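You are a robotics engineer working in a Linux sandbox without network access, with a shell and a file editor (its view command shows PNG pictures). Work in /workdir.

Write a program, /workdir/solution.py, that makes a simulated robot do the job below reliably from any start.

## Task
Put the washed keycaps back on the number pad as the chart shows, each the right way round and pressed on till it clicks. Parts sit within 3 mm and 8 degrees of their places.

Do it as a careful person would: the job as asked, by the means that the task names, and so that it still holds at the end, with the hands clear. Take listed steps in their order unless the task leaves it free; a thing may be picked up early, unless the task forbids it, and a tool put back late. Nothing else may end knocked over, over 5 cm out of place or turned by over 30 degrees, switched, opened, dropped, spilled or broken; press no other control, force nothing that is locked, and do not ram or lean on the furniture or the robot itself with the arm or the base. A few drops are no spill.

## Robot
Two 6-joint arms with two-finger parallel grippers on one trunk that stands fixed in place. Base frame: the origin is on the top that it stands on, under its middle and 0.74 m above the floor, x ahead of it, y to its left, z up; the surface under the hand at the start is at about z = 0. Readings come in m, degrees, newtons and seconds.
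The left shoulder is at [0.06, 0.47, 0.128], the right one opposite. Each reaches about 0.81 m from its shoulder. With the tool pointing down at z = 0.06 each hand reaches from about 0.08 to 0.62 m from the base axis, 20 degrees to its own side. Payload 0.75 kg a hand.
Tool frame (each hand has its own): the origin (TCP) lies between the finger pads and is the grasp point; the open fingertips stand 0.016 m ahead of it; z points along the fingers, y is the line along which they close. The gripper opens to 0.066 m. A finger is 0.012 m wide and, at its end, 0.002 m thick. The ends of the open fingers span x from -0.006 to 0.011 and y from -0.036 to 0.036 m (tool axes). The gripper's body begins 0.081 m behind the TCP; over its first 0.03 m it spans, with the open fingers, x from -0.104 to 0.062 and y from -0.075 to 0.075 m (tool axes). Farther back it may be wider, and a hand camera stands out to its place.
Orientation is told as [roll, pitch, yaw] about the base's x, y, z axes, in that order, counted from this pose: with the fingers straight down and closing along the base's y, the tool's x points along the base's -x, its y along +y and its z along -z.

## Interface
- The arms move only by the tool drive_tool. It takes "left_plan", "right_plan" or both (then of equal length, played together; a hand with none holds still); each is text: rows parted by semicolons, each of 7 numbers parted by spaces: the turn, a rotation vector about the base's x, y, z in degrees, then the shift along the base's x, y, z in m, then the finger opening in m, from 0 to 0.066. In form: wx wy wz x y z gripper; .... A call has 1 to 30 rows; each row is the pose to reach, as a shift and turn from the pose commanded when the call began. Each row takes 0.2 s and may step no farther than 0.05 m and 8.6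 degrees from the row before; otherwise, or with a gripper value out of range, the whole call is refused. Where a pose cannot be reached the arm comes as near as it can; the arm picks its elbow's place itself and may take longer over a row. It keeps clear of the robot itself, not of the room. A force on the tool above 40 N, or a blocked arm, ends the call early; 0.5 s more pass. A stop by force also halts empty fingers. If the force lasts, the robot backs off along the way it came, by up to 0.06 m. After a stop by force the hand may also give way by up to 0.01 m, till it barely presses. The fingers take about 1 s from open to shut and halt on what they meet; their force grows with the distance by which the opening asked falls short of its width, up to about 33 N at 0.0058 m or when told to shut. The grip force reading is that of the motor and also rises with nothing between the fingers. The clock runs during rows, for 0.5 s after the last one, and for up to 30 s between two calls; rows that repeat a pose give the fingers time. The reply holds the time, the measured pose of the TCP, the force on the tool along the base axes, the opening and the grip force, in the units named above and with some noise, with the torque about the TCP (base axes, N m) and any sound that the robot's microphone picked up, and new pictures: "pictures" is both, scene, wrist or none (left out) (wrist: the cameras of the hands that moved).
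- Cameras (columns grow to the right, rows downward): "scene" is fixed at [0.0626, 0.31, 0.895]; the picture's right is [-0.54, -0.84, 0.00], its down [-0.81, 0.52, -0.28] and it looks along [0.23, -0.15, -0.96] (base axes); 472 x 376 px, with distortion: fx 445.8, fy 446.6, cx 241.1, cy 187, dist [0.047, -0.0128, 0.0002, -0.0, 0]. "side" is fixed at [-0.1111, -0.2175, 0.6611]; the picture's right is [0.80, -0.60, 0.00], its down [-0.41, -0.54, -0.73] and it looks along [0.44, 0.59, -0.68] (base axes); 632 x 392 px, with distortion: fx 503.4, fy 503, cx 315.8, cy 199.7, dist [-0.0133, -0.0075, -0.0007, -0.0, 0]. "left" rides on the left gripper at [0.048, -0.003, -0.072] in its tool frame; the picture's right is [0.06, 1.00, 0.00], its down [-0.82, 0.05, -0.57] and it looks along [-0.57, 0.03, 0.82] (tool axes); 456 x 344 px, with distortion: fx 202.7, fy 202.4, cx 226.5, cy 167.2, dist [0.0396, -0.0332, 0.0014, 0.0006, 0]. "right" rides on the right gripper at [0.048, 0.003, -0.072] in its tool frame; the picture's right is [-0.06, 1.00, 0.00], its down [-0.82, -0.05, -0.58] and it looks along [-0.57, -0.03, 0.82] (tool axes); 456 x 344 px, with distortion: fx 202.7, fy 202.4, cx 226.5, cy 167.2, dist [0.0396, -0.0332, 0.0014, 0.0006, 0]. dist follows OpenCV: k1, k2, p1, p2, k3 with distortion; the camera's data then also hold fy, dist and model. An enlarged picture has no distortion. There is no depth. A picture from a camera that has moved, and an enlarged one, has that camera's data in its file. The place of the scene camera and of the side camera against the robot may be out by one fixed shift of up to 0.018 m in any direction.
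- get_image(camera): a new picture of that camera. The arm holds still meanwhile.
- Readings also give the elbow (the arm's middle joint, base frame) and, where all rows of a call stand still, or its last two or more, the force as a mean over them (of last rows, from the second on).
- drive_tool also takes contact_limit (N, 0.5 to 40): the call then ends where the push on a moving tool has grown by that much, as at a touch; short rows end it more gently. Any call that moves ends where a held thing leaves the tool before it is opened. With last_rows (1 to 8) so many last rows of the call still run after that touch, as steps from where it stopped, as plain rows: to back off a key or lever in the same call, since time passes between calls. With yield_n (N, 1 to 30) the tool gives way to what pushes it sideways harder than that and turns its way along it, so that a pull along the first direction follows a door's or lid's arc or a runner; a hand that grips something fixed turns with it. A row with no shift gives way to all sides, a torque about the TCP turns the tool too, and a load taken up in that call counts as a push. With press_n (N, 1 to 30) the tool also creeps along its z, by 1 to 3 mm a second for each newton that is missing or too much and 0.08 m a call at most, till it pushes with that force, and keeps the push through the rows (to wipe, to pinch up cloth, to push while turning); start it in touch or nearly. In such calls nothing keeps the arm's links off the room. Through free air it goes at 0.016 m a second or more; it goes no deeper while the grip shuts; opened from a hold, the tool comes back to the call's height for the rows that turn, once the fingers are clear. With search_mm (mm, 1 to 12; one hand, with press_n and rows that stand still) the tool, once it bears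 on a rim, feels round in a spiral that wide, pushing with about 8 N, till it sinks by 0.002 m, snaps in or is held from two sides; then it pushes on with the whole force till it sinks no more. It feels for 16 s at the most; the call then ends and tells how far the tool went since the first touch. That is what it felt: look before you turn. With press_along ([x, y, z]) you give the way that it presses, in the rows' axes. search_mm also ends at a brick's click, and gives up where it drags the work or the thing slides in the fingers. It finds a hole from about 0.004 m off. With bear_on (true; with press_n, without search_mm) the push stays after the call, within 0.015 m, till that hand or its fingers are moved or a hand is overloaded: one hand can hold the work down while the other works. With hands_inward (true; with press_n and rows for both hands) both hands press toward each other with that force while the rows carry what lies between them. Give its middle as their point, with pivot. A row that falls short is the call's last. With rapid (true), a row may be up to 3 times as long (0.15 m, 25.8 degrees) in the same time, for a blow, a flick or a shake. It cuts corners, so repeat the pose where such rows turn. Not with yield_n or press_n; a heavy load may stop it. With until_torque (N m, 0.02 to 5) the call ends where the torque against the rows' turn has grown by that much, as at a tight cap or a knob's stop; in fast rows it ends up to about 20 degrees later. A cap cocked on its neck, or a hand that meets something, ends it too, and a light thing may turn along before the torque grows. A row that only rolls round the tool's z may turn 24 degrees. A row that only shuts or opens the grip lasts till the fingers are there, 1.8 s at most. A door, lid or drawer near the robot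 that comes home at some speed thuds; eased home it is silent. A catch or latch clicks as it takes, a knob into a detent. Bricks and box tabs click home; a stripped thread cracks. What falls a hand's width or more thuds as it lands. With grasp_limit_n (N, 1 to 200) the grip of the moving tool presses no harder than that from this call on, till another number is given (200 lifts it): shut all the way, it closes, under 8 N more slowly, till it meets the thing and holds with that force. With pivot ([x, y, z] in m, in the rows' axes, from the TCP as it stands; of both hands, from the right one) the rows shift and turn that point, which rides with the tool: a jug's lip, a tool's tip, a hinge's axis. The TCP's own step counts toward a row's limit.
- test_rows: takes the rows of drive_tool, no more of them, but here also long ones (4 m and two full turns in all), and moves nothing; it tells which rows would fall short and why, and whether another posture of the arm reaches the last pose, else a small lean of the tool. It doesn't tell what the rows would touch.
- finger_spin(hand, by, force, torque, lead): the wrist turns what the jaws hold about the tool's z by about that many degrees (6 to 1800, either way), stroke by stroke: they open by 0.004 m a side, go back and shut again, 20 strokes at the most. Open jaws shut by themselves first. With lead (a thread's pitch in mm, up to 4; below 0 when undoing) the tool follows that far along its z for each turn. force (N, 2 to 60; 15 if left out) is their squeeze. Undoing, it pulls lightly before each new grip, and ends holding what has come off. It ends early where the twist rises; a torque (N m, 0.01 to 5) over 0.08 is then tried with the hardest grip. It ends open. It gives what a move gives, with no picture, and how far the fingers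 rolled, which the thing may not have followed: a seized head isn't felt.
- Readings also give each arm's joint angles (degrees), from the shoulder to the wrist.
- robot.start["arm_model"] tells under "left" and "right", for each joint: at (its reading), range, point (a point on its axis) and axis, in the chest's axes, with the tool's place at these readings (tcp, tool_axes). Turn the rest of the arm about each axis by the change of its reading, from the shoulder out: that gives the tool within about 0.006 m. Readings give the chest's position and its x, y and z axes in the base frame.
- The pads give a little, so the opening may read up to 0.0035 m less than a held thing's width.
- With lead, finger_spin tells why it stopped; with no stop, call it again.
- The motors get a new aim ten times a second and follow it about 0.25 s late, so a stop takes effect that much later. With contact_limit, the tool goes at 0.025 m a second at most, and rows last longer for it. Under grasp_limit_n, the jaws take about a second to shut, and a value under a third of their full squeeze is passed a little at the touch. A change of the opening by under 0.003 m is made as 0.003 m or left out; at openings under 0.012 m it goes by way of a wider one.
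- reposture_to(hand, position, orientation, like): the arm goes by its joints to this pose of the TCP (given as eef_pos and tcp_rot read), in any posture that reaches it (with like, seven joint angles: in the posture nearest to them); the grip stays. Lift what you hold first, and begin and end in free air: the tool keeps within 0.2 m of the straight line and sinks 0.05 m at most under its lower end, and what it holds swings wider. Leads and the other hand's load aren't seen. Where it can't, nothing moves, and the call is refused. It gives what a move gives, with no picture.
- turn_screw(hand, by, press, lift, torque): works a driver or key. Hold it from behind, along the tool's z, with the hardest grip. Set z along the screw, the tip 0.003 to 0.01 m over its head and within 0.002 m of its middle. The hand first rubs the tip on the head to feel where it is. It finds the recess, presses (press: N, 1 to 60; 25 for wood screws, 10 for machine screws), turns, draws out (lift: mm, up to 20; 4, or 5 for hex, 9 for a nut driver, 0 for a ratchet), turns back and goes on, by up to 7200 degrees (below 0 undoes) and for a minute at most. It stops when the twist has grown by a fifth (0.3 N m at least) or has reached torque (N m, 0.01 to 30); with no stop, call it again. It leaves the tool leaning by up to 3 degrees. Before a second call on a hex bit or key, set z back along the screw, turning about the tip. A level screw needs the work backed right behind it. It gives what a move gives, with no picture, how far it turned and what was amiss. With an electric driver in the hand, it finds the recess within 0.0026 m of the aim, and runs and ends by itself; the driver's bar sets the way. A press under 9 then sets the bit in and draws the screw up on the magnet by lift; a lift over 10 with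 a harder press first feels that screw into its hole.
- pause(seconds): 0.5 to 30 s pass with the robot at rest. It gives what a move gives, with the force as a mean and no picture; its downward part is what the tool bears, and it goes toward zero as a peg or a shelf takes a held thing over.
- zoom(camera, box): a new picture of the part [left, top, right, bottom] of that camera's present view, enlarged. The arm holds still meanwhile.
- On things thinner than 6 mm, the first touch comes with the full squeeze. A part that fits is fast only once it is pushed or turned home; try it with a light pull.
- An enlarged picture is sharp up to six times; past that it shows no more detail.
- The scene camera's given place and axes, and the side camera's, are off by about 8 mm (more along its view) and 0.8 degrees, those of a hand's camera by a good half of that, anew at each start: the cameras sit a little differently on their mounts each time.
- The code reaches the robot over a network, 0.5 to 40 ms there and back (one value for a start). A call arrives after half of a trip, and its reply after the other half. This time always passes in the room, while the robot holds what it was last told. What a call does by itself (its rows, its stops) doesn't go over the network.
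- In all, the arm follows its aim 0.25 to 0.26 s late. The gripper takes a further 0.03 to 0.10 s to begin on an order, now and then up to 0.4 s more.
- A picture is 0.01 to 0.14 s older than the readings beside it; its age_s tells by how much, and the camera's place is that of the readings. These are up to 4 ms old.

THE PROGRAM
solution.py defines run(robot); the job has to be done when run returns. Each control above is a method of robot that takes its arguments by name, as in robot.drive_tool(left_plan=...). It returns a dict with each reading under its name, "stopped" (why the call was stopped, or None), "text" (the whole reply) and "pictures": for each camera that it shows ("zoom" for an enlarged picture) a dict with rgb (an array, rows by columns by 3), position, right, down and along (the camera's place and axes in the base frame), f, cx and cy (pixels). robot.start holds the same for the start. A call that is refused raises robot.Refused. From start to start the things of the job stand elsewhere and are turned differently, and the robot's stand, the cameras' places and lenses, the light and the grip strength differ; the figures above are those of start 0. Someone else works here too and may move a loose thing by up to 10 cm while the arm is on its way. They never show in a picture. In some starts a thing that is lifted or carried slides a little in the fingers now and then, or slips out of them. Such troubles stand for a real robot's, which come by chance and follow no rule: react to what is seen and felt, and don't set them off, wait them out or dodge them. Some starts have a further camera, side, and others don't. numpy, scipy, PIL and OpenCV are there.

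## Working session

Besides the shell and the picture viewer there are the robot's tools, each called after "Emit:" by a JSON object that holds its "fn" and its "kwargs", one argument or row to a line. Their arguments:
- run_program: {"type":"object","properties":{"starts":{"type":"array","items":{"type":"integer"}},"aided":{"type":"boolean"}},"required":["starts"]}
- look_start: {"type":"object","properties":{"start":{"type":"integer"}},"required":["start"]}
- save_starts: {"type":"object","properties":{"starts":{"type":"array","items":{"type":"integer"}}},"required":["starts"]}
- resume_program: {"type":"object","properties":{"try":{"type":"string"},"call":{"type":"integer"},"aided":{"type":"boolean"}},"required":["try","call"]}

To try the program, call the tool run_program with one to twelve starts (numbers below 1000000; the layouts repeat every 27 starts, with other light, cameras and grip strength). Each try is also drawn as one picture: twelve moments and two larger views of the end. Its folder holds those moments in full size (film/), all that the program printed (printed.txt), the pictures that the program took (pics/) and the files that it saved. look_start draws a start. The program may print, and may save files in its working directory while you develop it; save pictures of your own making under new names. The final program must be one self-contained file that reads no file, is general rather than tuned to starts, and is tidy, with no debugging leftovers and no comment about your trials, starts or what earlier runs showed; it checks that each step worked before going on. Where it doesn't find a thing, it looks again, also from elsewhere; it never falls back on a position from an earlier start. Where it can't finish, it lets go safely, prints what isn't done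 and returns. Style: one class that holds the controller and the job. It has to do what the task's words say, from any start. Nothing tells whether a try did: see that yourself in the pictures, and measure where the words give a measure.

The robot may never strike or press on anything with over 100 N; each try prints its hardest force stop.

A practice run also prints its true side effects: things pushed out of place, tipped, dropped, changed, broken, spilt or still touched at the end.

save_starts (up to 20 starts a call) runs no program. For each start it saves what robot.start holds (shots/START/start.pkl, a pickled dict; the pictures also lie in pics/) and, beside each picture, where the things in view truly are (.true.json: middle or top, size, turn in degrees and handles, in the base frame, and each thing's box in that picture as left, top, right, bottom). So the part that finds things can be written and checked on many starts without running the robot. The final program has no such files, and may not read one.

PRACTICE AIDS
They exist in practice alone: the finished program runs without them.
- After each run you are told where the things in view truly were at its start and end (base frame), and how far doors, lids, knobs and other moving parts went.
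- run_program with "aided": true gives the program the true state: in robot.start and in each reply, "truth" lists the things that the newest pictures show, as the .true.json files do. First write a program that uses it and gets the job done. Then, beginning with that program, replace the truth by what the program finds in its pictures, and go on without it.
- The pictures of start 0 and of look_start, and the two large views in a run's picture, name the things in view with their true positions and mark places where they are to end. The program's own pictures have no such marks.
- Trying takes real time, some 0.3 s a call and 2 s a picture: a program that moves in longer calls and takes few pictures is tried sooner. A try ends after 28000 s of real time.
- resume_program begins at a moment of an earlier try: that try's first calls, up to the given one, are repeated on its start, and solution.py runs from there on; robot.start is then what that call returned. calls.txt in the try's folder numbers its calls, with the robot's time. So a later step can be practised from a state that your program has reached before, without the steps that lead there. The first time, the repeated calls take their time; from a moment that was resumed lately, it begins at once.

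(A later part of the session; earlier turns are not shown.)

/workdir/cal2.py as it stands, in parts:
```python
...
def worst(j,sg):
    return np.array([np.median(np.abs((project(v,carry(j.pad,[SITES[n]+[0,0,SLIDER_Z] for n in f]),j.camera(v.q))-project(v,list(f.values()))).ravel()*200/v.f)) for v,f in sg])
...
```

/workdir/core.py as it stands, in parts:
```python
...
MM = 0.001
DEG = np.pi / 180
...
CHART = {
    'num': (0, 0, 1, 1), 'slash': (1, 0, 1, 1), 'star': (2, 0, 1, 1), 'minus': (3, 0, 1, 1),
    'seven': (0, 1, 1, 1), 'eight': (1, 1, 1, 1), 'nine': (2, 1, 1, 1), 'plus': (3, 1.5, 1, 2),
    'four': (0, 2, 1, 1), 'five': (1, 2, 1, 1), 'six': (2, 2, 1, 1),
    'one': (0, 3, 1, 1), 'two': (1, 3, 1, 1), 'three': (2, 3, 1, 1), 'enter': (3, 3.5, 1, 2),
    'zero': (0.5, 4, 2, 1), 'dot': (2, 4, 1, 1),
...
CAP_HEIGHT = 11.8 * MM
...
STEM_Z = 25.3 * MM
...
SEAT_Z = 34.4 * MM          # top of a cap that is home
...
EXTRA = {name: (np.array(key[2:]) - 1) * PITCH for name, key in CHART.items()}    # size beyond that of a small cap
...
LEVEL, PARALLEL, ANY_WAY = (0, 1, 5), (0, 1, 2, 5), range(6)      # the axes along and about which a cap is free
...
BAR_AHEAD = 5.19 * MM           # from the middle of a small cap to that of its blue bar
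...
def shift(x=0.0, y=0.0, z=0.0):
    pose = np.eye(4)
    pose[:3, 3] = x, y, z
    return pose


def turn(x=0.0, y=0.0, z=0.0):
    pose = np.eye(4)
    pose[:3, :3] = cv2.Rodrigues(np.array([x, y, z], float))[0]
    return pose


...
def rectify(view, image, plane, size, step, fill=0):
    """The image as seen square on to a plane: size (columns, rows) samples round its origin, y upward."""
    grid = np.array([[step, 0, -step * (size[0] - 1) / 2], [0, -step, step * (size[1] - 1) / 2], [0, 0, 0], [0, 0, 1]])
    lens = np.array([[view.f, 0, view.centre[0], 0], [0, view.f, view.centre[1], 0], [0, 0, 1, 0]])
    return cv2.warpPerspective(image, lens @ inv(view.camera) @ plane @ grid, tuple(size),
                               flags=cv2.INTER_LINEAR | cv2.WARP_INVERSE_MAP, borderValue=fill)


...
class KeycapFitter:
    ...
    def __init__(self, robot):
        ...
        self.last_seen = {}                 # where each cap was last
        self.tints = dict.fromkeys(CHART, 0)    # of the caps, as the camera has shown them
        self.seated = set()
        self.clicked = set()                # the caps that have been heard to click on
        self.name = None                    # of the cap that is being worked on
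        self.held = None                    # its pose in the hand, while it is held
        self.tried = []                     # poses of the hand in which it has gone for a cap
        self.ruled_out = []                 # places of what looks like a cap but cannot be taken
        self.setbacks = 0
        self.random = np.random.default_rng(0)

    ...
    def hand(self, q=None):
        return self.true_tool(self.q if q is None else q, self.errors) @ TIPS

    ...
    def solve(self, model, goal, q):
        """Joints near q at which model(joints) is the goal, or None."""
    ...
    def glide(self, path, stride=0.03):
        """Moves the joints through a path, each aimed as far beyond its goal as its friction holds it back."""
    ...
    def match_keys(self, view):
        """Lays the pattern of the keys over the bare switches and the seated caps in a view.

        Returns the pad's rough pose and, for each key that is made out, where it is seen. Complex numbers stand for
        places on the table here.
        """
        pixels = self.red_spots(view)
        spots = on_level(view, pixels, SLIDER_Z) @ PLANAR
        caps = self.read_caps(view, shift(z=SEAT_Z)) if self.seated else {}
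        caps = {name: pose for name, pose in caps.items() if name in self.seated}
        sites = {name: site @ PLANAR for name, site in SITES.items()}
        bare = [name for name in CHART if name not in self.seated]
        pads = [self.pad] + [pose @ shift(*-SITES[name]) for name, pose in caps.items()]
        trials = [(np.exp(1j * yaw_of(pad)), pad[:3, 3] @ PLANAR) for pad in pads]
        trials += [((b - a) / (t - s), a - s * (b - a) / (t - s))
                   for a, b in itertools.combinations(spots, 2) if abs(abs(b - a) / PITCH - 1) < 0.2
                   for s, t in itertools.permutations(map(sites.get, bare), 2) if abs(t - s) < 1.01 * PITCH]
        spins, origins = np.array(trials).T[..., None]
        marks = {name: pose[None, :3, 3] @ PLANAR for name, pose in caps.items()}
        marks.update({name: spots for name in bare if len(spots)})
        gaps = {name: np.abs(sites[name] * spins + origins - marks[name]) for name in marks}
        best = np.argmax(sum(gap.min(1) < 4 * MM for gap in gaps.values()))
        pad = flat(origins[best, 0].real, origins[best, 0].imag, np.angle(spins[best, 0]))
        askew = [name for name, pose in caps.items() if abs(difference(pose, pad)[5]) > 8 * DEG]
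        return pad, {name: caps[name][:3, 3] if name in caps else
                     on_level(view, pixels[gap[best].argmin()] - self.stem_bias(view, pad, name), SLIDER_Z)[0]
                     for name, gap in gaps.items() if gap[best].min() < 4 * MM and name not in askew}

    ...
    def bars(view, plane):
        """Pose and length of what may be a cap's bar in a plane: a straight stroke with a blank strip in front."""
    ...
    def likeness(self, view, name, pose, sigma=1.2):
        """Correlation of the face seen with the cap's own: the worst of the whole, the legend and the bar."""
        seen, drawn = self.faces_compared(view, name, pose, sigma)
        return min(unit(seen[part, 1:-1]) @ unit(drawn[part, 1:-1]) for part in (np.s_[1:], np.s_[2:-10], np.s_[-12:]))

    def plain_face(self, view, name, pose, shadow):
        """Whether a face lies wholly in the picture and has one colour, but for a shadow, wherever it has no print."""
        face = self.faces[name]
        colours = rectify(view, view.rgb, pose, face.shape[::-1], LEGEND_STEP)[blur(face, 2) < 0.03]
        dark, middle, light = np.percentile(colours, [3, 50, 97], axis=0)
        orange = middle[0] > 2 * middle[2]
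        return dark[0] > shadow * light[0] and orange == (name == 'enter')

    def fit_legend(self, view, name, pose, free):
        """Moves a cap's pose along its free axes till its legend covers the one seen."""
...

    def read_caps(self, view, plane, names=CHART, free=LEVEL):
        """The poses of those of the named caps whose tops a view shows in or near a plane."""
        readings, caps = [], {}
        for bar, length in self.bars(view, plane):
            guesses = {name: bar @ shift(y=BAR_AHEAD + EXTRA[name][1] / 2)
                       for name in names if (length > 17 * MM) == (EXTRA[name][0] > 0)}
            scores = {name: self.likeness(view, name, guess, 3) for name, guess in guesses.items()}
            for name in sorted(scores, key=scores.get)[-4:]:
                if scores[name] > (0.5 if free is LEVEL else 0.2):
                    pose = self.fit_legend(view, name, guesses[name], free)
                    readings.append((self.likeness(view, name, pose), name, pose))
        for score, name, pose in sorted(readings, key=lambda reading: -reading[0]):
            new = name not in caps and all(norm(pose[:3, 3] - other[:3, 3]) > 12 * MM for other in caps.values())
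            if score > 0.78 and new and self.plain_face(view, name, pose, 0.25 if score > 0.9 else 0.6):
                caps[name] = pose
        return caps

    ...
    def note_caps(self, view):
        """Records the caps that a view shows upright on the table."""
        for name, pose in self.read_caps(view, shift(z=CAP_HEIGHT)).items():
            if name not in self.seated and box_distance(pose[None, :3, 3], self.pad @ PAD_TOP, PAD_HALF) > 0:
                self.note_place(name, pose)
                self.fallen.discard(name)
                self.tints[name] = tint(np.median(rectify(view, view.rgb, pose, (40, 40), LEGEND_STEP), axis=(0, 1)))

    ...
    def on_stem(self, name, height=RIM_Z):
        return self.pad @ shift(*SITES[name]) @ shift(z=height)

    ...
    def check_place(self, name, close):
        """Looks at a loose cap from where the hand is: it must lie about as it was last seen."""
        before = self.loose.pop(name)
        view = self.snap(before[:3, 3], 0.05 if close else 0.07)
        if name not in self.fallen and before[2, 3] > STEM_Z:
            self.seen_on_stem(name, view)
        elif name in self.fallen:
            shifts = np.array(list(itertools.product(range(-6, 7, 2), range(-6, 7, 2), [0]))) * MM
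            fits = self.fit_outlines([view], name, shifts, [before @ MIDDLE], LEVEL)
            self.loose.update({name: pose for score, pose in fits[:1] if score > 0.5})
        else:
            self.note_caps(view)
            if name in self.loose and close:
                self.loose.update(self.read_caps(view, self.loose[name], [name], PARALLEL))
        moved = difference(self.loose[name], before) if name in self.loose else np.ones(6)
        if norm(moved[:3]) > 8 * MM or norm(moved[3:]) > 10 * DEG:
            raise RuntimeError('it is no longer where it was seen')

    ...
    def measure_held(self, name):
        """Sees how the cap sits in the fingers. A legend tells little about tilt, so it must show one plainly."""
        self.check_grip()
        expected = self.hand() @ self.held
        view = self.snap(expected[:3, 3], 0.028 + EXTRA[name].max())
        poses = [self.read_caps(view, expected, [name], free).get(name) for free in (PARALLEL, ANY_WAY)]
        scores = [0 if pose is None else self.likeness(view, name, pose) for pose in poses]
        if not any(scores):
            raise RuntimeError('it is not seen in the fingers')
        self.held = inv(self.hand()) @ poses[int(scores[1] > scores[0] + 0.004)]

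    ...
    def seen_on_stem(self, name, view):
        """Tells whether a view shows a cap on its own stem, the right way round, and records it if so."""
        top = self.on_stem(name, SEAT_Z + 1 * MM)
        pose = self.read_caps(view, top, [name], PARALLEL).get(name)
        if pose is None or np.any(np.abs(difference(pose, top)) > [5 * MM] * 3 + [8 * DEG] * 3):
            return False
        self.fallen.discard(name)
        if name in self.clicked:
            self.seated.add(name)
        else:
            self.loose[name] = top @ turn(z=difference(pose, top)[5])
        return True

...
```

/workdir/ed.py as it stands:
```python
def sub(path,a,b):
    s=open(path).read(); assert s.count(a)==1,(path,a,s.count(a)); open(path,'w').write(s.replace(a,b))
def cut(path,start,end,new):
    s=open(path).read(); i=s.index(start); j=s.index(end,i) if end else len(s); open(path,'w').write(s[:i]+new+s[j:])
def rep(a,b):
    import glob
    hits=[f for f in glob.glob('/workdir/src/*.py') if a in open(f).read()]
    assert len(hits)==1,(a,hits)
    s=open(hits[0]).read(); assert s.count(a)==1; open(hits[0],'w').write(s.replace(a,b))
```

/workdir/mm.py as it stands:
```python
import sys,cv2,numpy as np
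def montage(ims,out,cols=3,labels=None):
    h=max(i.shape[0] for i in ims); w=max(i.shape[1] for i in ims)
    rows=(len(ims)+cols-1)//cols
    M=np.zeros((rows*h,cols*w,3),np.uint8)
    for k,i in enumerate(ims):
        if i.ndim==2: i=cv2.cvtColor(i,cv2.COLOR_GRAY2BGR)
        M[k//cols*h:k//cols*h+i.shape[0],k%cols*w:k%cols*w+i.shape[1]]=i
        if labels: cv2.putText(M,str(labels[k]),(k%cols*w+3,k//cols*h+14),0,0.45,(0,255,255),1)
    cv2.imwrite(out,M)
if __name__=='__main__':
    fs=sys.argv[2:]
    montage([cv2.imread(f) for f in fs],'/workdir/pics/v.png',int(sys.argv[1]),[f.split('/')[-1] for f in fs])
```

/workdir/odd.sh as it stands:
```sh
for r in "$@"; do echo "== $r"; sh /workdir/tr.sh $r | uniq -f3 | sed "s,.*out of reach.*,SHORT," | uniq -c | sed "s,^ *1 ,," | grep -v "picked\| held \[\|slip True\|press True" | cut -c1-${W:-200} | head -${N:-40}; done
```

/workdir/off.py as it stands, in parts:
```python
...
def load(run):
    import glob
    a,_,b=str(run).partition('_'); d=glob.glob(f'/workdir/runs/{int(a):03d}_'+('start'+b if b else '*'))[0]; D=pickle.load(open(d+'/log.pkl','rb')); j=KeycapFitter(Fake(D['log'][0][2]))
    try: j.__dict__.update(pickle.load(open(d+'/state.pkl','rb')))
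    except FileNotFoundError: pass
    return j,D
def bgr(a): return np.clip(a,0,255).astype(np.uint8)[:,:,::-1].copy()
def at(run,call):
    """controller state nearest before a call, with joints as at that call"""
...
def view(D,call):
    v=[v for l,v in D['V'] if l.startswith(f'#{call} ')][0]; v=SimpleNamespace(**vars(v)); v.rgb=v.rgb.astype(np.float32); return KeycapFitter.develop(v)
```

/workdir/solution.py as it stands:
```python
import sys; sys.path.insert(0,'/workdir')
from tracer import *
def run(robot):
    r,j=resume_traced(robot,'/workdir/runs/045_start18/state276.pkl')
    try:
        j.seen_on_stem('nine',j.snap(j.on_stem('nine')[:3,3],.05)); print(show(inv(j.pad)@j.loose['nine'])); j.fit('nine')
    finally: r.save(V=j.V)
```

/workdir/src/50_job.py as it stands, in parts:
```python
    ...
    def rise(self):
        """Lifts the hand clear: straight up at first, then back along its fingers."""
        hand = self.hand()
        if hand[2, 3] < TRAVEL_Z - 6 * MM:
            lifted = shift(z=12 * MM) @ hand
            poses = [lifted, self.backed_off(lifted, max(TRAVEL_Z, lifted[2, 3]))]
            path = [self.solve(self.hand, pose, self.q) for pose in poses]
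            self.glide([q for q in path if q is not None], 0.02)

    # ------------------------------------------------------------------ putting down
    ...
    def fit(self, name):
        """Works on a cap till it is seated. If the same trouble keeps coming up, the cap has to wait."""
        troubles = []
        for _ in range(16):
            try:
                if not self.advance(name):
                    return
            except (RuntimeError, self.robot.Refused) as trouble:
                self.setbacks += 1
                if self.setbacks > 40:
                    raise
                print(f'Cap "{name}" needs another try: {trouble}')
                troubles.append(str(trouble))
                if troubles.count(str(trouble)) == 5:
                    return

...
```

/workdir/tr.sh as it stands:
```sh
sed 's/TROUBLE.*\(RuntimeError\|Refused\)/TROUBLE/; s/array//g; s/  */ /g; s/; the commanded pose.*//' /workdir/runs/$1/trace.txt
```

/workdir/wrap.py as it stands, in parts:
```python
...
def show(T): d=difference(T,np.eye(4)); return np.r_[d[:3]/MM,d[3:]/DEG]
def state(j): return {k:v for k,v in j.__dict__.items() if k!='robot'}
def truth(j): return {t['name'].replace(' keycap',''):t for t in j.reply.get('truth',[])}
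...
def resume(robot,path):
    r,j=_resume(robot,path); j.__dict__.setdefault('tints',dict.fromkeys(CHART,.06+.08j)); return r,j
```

View /workdir/pics/v.png

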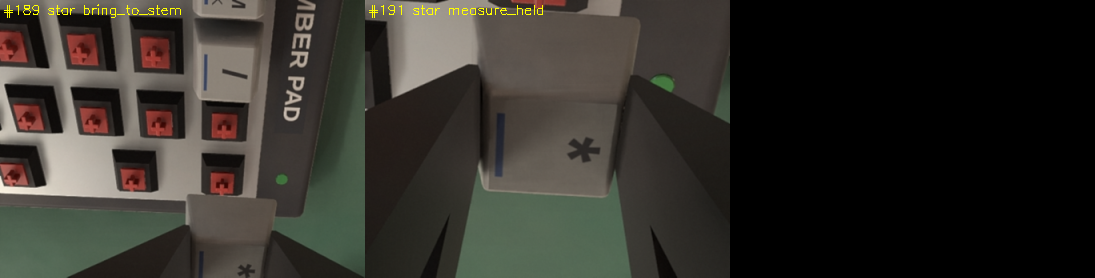

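```bash
cd /workdir && cat > e6.py <<'E'
from off import *
j,D=at('45_24',191); v=view(D,191); name='star'
g=shift(.5*MM,0,-4.6*MM)@turn(y=-9.7*DEG)@DOWN
exp=j.hand()@inv(g)
print(j.likeness(v,name,exp,3))
for bar,l in j.bars(v,exp):
    gs=bar@shift(y=BAR_AHEAD); print('bar',l/MM,show(inv(exp)@gs),j.likeness(v,name,gs,3))
for free in (PARALLEL,ANY_WAY):
    p=j.fit_legend(v,name,exp,free); print(show(inv(exp)@p),j.likeness(v,name,p),j.plain_face(v,name,p,.25),j.plain_face(v,name,p,.6))
print(rectify(v,v.ink,p@shift(y=-BAR_AHEAD),(24,9),LEGEND_STEP).mean(1))
E
python3 e6.py
```

```text
0.63760805
bar 8.31410386477117 [14.78 19.03  0.   -0.   -0.   16.57] -0.07531703
bar 9.076193460326527 [  18.75    9.61    0.      0.     -0.   -153.28] -0.046420973
bar 10.043477083841797 [ 16.4  -16.63   0.     0.    -0.   169.13] -0.032774422
bar 8.449330269913851 [  -8.28  -21.35   -0.      0.      0.   -179.28] -0.07219946
bar 6.34359515756045 [ -6.29 -11.55  -0.    -0.    -0.    -0.45] 0.4442433
bar 11.37223329068786 [ 19.08  -6.62   0.    -0.     0.   -17.59] -0.054575685
bar 7.6447457890064054 [  1.27 -10.12   0.     0.     0.   179.85] -0.13257809
bar 10.019620355776606 [-2.22 -1.32  0.   -0.   -0.    0.88] -0.13442613
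bar 10.064692187107878 [  -1.67  -11.88   -0.     -0.     -0.   -177.89] -0.13273637
bar 9.728188468309174 [-3.29 12.73 -0.   -0.   -0.   -3.27] -0.19088434
bar 10.9080463747969 [ -1.31   2.16  -0.    -0.     0.   179.81] -0.16091578
[ 1.21  0.4   0.09 -0.   -0.   -0.42] 0.9726159 True True
[ 1.21  0.4   0.09 -0.08  0.41 -0.45] 0.97229576 True True
[0.   0.   0.02 0.46 0.54 0.45 0.04 0.03 0.04]
```

```bash
cd /workdir && python3 - <<'E'
from ed import *
cut('src/40_caps.py','''    def read_caps(self''',None,'''    def guess_caps(self, view, plane, names, least):
        """Names and rough poses of the caps that go best with each bar in a view."""
        for bar, length in self.bars(view, plane):
            poses = {name: bar @ shift(y=BAR_AHEAD + EXTRA[name][1] / 2)
                     for name in names if (length > 17 * MM) == (EXTRA[name][0] > 0)}
            scores = {name: self.likeness(view, name, pose, 3) for name, pose in poses.items()}
            yield from ((name, poses[name]) for name in sorted(scores, key=scores.get)[-4:] if scores[name] > least)

    def confirm_caps(self, view, guesses, free):
        """The poses of those guessed caps whose faces a view does show. At each place the best match wins."""
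        fits = [(name, self.fit_legend(view, name, pose, free)) for name, pose in guesses]
        readings, caps = [(self.likeness(view, *fit), *fit) for fit in fits], {}
        for score, name, pose in sorted(readings, key=lambda reading: -reading[0]):
            new = name not in caps and all(norm(pose[:3, 3] - other[:3, 3]) > 12 * MM for other in caps.values())
            if score > 0.78 and new and self.plain_face(view, name, pose, 0.25 if score > 0.9 else 0.6):
                caps[name] = pose
        return caps

    def read_caps(self, view, height):
        """The poses of all caps that a view shows upright, with their tops at a height."""
        return self.confirm_caps(view, self.guess_caps(view, shift(z=height), CHART, 0.5), LEVEL)

    def read_cap(self, view, name, expected, free):
        """The pose of one cap that a view shows about where it is expected, or None."""
        guesses = [(name, expected), *self.guess_caps(view, expected, [name], 0.2)]
        return self.confirm_caps(view, guesses, free).get(name)

''')
rep('''self.read_caps(view, shift(z=SEAT_Z))''','''self.read_caps(view, SEAT_Z)''')
rep('''self.read_caps(view, shift(z=CAP_HEIGHT))''','''self.read_caps(view, CAP_HEIGHT)''')
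rep('''            if name in self.loose and close:
                self.loose.update(self.read_caps(view, self.loose[name], [name], PARALLEL))
''','''            finer = self.read_cap(view, name, self.loose[name], PARALLEL) if close and name in self.loose else None
            if finer is not None:
                self.loose[name] = finer
''')
rep('''self.read_caps(view, expected, [name], free).get(name) for''','''self.read_cap(view, name, expected, free) for''')
rep('''self.read_caps(view, top, [name], PARALLEL).get(name)''','''self.read_cap(view, name, top, PARALLEL)''')
rep('''        if name not in self.fallen and before[2, 3] > STEM_Z:
            self.seen_on_stem(name, view)
        elif name in self.fallen:
''','''        if name in self.fallen:
''')
rep('''if score > 0.5})
        else:
''','''if score > 0.5})
        elif before[2, 3] > STEM_Z:
            self.seen_on_stem(name, view)
        else:
''')
E
sh build.sh; grep -n "read_caps\?(" core.py | cut -c1-130; cat > e7.py <<'E'
from off import *
import re
# wrong-name check: how well do the other names match a held cap?
j,D=at('45_24',191); worst=[]
for l,_ in D['V']:
    if 'leave_on_stem' in l:
        c=int(l.split()[0][1:]); name=l.split()[1]; j,D=at('45_24',c+1); v=view(D,c); top=j.on_stem(name,SEAT_Z+MM)
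        t=time.time(); p=j.read_cap(v,name,top,PARALLEL); worst.append('%s %.2f %.1fs'%(name,j.likeness(v,name,p),time.time()-t))
print(worst)
E
python3 e7.py; cp full.py solution.py
```

```text
572:        caps = self.read_caps(view, SEAT_Z) if self.seated else {}
793:    def read_caps(self, view, height):
797:    def read_cap(self, view, name, expected, free):
934:        for name, pose in self.read_caps(view, CAP_HEIGHT).items():
1109:            finer = self.read_cap(view, name, self.loose[name], PARALLEL) if close and name in self.loose else None
1174:        poses = [self.read_cap(view, name, expected, free) for free in (PARALLEL, ANY_WAY)]
1291:        pose = self.read_cap(view, name, top, PARALLEL)
['num 0.99 0.0s', 'slash 1.00 0.0s', 'star 1.00 0.0s', 'minus 0.99 0.0s', 'seven 0.99 0.0s', 'eight 0.99 0.0s', 'nine 0.99 0.1s', 'four 0.99 0.1s', 'five 1.00 0.1s', 'six 0.99 0.1s', 'plus 1.00 0.1s', 'one 0.99 0.0s', 'two 0.99 0.0s', 'three 0.99 0.1s', 'zero 0.99 0.0s', 'dot 0.99 0.1s', 'enter 0.99 0.0s']
```

Emit:
{"fn": "run_program", "kwargs": {
  "starts": [33,35,36,30],
  "aided": true
}}

```text
start 33: the program ran to its end; ended at 678 s after 566 calls; force stops 0; side effects: none; picture: runs/047_start33/film.png
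truly, at the start (base frame, m): number pad middle [0.383, 0.212, 0.011], turned -88.0 degrees; num keycap middle [0.24, 0.308, 0.006], turned -36.0 degrees; slash keycap middle [0.266, 0.27, 0.006], turned -96.0 degrees; star keycap middle [0.421, 0.124, 0.006], turned -69.0 degrees; minus keycap middle [0.235, 0.183, 0.006], turned 91.0 degrees; seven keycap middle [0.209, 0.03, 0.006], turned -80.0 degrees; eight keycap middle [0.216, 0.231, 0.006], turned -95.0 degrees; nine keycap middle [0.117, 0.248, 0.006], turned -60.0 degrees; plus keycap middle [0.425, 0.059, 0.006], turned 109.0 degrees; four keycap middle [0.403, 0.343, 0.006], turned -153.0 degrees; five keycap middle [0.293, 0.148, 0.006], turned -76.0 degrees; six keycap middle [0.338, 0.046, 0.006], turned -49.0 degrees; one keycap middle [0.32, 0.35, 0.006], turned 171.0 degrees; two keycap middle [0.158, 0.13, 0.006], turned 163.0 degrees; three keycap middle [0.277, 0.203, 0.006], turned 68.0 degrees; enter keycap middle [0.451, 0.376, 0.006], turned -46.0 degrees
truly, at the end (base frame, m): number pad middle [0.378, 0.217, 0.011], turned -91.0 degrees; num keycap middle [0.41, 0.245, 0.029], turned -91.0 degrees; slash keycap middle [0.41, 0.226, 0.029], turned -91.0 degrees; star keycap middle [0.41, 0.207, 0.029], turned -91.0 degrees; minus keycap middle [0.41, 0.188, 0.029], turned -90.0 degrees; seven keycap middle [0.391, 0.245, 0.029], turned -91.0 degrees; eight keycap middle [0.391, 0.226, 0.029], turned -90.0 degrees; nine keycap middle [0.391, 0.207, 0.029], turned -91.0 degrees; plus keycap middle [0.381, 0.188, 0.029], turned -90.0 degrees; four keycap middle [0.372, 0.245, 0.029], turned -90.0 degrees; five keycap middle [0.372, 0.226, 0.029], turned -90.0 degrees; six keycap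 middle [0.372, 0.207, 0.029], turned -91.0 degrees; one keycap middle [0.353, 0.245, 0.029], turned -91.0 degrees; two keycap middle [0.353, 0.226, 0.029], turned -90.0 degrees; three keycap middle [0.353, 0.207, 0.029], turned -90.0 degrees; enter keycap middle [0.343, 0.188, 0.029], turned -90.0 degrees
All caps are pressed on.
{'drive_tool': [378, 897.8562664985657], 'test_rows': [62, 26.606539011001587], 'zoom': [126, 122.17406296730042]}

start 35: the program ran to its end; ended at 728 s after 604 calls; force stops 0; side effects: none; picture: runs/047_start35/film.png
truly, at the start (base frame, m): number pad middle [0.305, 0.2, 0.011], turned -90.0 degrees; num keycap middle [0.216, 0.409, 0.006], turned 68.0 degrees; slash keycap middle [0.204, 0.278, 0.006], turned 58.0 degrees; star keycap middle [0.418, 0.004, 0.006], turned 60.0 degrees; minus keycap middle [0.269, 0.065, 0.006], turned -137.0 degrees; seven keycap middle [0.164, 0.082, 0.006], turned 21.0 degrees; eight keycap middle [0.381, 0.374, 0.006], turned -130.0 degrees; nine keycap middle [0.148, 0.355, 0.006], turned -7.0 degrees; plus keycap middle [0.404, 0.239, 0.006], turned 45.0 degrees; four keycap middle [0.247, 0.367, 0.006], turned -102.0 degrees; five keycap middle [0.376, 0.034, 0.006], turned -60.0 degrees; six keycap middle [0.365, 0.09, 0.006], turned -58.0 degrees; one keycap middle [0.369, 0.297, 0.006], turned 12.0 degrees; two keycap middle [0.181, -0.017, 0.006], turned -37.0 degrees; three keycap middle [0.227, 0.121, 0.006], turned -53.0 degrees; enter keycap middle [0.44, 0.33, 0.006], turned -74.0 degrees
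truly, at the end (base frame, m): number pad middle [0.299, 0.209, 0.011], turned -92.0 degrees; num keycap middle [0.332, 0.236, 0.029], turned -92.0 degrees; slash keycap middle [0.332, 0.217, 0.029], turned -91.0 degrees; star keycap middle [0.331, 0.198, 0.029], turned -91.0 degrees; minus keycap middle [0.33, 0.179, 0.029], turned -91.0 degrees; seven keycap middle [0.313, 0.237, 0.029], turned -92.0 degrees; eight keycap middle [0.313, 0.218, 0.029], turned -92.0 degrees; nine keycap middle [0.312, 0.199, 0.029], turned -95.0 degrees; plus keycap middle [0.302, 0.18, 0.029], turned -92.0 degrees; four keycap middle [0.294, 0.237, 0.029], turned -92.0 degrees; five keycap middle [0.294, 0.218, 0.029], turned -92.0 degrees; six keycap middle [0.293, 0.199, 0.029], turned -92.0 degrees; one keycap middle [0.275, 0.238, 0.029], turned -92.0 degrees; two keycap middle [0.275, 0.219, 0.029], turned -92.0 degrees; three keycap middle [0.274, 0.2, 0.029], turned -92.0 degrees; enter keycap middle [0.264, 0.181, 0.029], turned -91.0 degrees
Cap "six" needs another try: the fingers did not get a good hold of it
Cap "dot" needs another try: the fingers did not get a good hold of it
All caps are pressed on.
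{'test_rows': [69, 25.378474235534668], 'drive_tool': [398, 942.0318949222565], 'zoom': [137, 129.96878623962402]}

start 36: the program ran to its end; ended at 711 s after 577 calls; force stops 0; side effects: none; picture: runs/047_start36/film.png
truly, at the start (base frame, m): number pad middle [0.305, 0.15, 0.011], turned -90.0 degrees; num keycap middle [0.099, 0.265, 0.006], turned -48.0 degrees; slash keycap middle [0.388, 0.224, 0.006], turned -80.0 degrees; star keycap middle [0.286, 0.028, 0.006], turned -75.0 degrees; minus keycap middle [0.173, 0.202, 0.006], turned -157.0 degrees; seven keycap middle [0.178, 0.083, 0.006], turned 75.0 degrees; eight keycap middle [0.299, 0.242, 0.006], turned -139.0 degrees; nine keycap middle [0.233, 0.285, 0.006], turned -9.0 degrees; plus keycap middle [0.426, 0.049, 0.006], turned 33.0 degrees; four keycap middle [0.261, 0.359, 0.006], turned 159.0 degrees; five keycap middle [0.413, 0.138, 0.006], turned 154.0 degrees; six keycap middle [0.362, 0.031, 0.006], turned 33.0 degrees; one keycap middle [0.328, 0.354, 0.006], turned 82.0 degrees; two keycap middle [0.164, 0.007, 0.006], turned 174.0 degrees; three keycap middle [0.319, 0.073, 0.006], turned 159.0 degrees; enter keycap middle [0.455, 0.33, 0.006], turned 102.0 degrees
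truly, at the end (base frame, m): number pad middle [0.299, 0.157, 0.011], turned -91.0 degrees; num keycap middle [0.331, 0.186, 0.029], turned -91.0 degrees; slash keycap middle [0.331, 0.167, 0.029], turned -91.0 degrees; star keycap middle [0.33, 0.147, 0.029], turned -91.0 degrees; minus keycap middle [0.33, 0.128, 0.029], turned -91.0 degrees; seven keycap middle [0.312, 0.186, 0.029], turned -90.0 degrees; eight keycap middle [0.312, 0.167, 0.029], turned -91.0 degrees; nine keycap middle [0.311, 0.148, 0.029], turned -91.0 degrees; plus keycap middle [0.302, 0.129, 0.029], turned -91.0 degrees; four keycap middle [0.293, 0.186, 0.029], turned -91.0 degrees; five keycap middle [0.293, 0.167, 0.029], turned -91.0 degrees; six keycap middle [0.292, 0.148, 0.029], turned -90.0 degrees; one keycap middle [0.274, 0.186, 0.029], turned -91.0 degrees; two keycap middle [0.274, 0.167, 0.029], turned -90.0 degrees; three keycap middle [0.273, 0.148, 0.029], turned -91.0 degrees; enter keycap middle [0.264, 0.129, 0.029], turned -91.0 degrees
All caps are pressed on.
{'drive_tool': [387, 960.5314393043518], 'test_rows': [65, 27.078284978866577], 'zoom': [125, 125.47289729118347]}

start 30: the program ran to its end; ended at 709 s after 579 calls; force stops 0; side effects: none; picture: runs/047_start30/film.png
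truly, at the start (base frame, m): number pad middle [0.255, 0.15, 0.011], turned -90.0 degrees; num keycap middle [0.043, 0.323, 0.006], turned 100.0 degrees; slash keycap middle [0.343, 0.253, 0.006], turned -101.0 degrees; star keycap middle [0.281, -0.064, 0.006], turned -110.0 degrees; minus keycap middle [0.174, 0.245, 0.006], turned -59.0 degrees; seven keycap middle [0.074, 0.049, 0.006], turned 8.0 degrees; eight keycap middle [0.193, 0.321, 0.006], turned -102.0 degrees; nine keycap middle [0.102, 0.224, 0.006], turned -152.0 degrees; plus keycap middle [0.358, 0.025, 0.006], turned 117.0 degrees; four keycap middle [0.249, 0.435, 0.006], turned -4.0 degrees; five keycap middle [0.387, 0.079, 0.006], turned 166.0 degrees; six keycap middle [0.183, 0.072, 0.006], turned -32.0 degrees; one keycap middle [0.395, 0.172, 0.006], turned 121.0 degrees; two keycap middle [0.153, 0.024, 0.006], turned 177.0 degrees; three keycap middle [0.237, 0.041, 0.006], turned -3.0 degrees; enter keycap middle [0.367, 0.303, 0.006], turned -105.0 degrees
truly, at the end (base frame, m): number pad middle [0.251, 0.16, 0.011], turned -90.0 degrees; num keycap middle [0.284, 0.188, 0.029], turned -89.0 degrees; slash keycap middle [0.284, 0.169, 0.029], turned -90.0 degrees; star keycap middle [0.284, 0.15, 0.029], turned -90.0 degrees; minus keycap middle [0.283, 0.131, 0.029], turned -90.0 degrees; seven keycap middle [0.265, 0.188, 0.029], turned -91.0 degrees; eight keycap middle [0.265, 0.169, 0.029], turned -91.0 degrees; nine keycap middle [0.264, 0.15, 0.029], turned -90.0 degrees; plus keycap middle [0.255, 0.131, 0.029], turned -91.0 degrees; four keycap middle [0.246, 0.189, 0.029], turned -90.0 degrees; five keycap middle [0.246, 0.17, 0.029], turned -91.0 degrees; six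 keycap middle [0.245, 0.15, 0.029], turned -90.0 degrees; one keycap middle [0.227, 0.189, 0.029], turned -91.0 degrees; two keycap middle [0.227, 0.17, 0.029], turned -90.0 degrees; three keycap middle [0.226, 0.151, 0.029], turned -91.0 degrees; enter keycap middle [0.217, 0.132, 0.029], turned -91.0 degrees
All caps are pressed on.
{'drive_tool': [387, 969.3173801898956], 'test_rows': [68, 26.142898559570312], 'zoom': [124, 120.23925232887268]}
```

```bash
cd /workdir && N=14 W=140 sh odd.sh 047_start33 047_start35 047_start36 047_start30 | grep -v "calibrated True\|17 found\|^ #"; python3 ps.py 047 | cut -c1-200
```

```text
== 047_start33
== 047_start35
#359 423s six TROUBLE the fingers did not get a good hold of it 0.0:(1.2 1.3 0.5)1N 0.0:(1.5 1.6 -1.5)1N 0.0:(-0.4 -0.0 -0.8)1N | TRUE [365 
#540 650s dot TROUBLE the fingers did not get a good hold of it 0.0:(-0.3 -0.4 -0.8)1N 0.0:(-1.4 -0.5 2.5)0N 0.0:(-0.1 0.1 -0.8)1N 0.0:(0.1 
== 047_start36
== 047_start30
lean -30 1 fail 0 mean offset 2.9 sd 0.0, at pick 2.8
    2.9
lean -20 2 fail 0 mean offset 3.5 sd 0.8, at pick 3.5
    2.7 4.2
lean -10 3 fail 0 mean offset 1.2 sd 0.5, at pick 1.5
    0.6 1.3 1.7
lean 0 43 fail 0 mean offset 0.1 sd 0.7, at pick 0.0
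    -1.9 -1.2 -1.0 -0.9 -0.8 -0.7 -0.6 -0.4 -0.4 -0.3 -0.2 -0.2 0.7 0.7 0.9 1.1 1.5 1.7
lean 10 8 fail 0 mean offset 1.5 sd 0.8, at pick 1.8
    0.2 1.0 1.2 1.3 1.3 2.0 2.0 3.2
lean 20 7 fail 0 mean offset 2.9 sd 0.6, at pick 3.2
    2.1t3 2.4 2.7 2.7 3.2 3.2 4.1
lean 30 4 fail 0 mean offset 1.9 sd 0.8, at pick 2.4
    0.8 1.4t3 2.3t3 3.0t3
forces [19.55  23.52  26.764 27.3  ] steps [ 0 30 37  1]
```

```bash
cd /workdir && python3 - <<'E'
from ed import *
rep('''            self.glide([q for q in path if q is not None], 0.02)
''','''            if path[-1] is None:
                raise RuntimeError('the hand cannot be lifted from where it is')
            self.glide([q for q in path if q is not None], 0.02)
''') if False else None
rep('''            path = [self.solve(self.hand, pose, self.q) for pose in poses]
            self.glide([q for q in path if q is not None], 0.02)
''','''            path = [q for pose in poses if (q := self.solve(self.hand, pose, self.q)) is not None]
            self.glide(path or [self.q - [0, 6 * DEG, 0, 0, 0, 0]], 0.02)
''')
rep('''"""Lifts the hand clear: straight up at first, then back along its fingers."""''','''"""Lifts the hand clear: straight up, then back along its fingers; at full stretch, from the shoulder."""''')
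rep('''        self.setbacks = 0
''','''        self.mishaps = (RuntimeError, ValueError, cv2.error, robot.Refused)
        self.setbacks = 0
''')
s=open('src/50_job.py').read().replace('except (RuntimeError, self.robot.Refused) as','except self.mishaps as'); open('src/50_job.py','w').write(s)
E
sed -i "s/if k!='robot'/if k not in('robot','mishaps')/" wrap.py; sed -i "s/j.__dict__.setdefault('tints'/j.mishaps=(RuntimeError,robot.Refused); j.__dict__.setdefault('tints'/" wrap.py
sh build.sh; ls shots | tr '\n' ' '; python3 - <<'E'
import sys; sys.path.insert(0,'/workdir')
from off import *
L=pickle.load(open('layouts.pkl','rb')); ims=[]
for s in range(27):
    p=pickle.load(open(f'shots/{s}/start.pkl','rb'))['pictures']; p=p.get('side',p['scene'])
    cam=np.eye(4); cam[:3,:3]=np.column_stack([p[k] for k in('right','down','along')]); cam[:3,3]=p['position']
    v=SimpleNamespace(camera=cam,f=p['f'],centre=np.array([p['cx'],p['cy']]))
    c=L[s]['number pad']['centre']
    plane=shift(c[0]+.2,c[1]+.08,0)@turn(z=-np.pi/2)@turn(x=63*DEG)@shift(y=.14)
    ims.append(bgr(rectify(v,p['rgb'],plane,(130,150),.002)))
montage(ims,'pics/v.png',9,list(range(27)))
E
```

```text
0 1 10 11 12 13 14 15 16 17 18 19 2 20 21 22 23 24 25 26 3 4 5 6 7 8 9 
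```

View /workdir/pics/v.png

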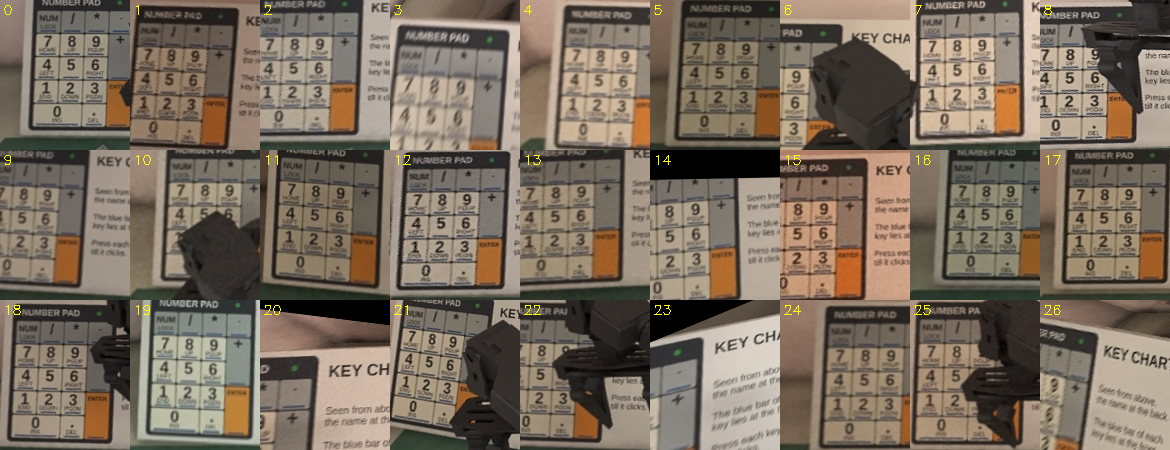

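```bash
cd /workdir && cp core.py solution.py && cp core.py final_v1.py && awk 'length>120' solution.py | wc -l; grep -n "truth\|open(\|pickle" solution.py; python3 -c "
import random; r=random.SystemRandom(); a=[r.randrange(100,1000000) for _ in range(12)]; print(a,[x%27 for x in a])"
```

```text
0
[623156, 780237, 345128, 782273, 251997, 354921, 494161, 118152, 4734, 540796, 113307, 533045] [23, 18, 14, 2, 6, 6, 7, 0, 9, 13, 15, 11]
```

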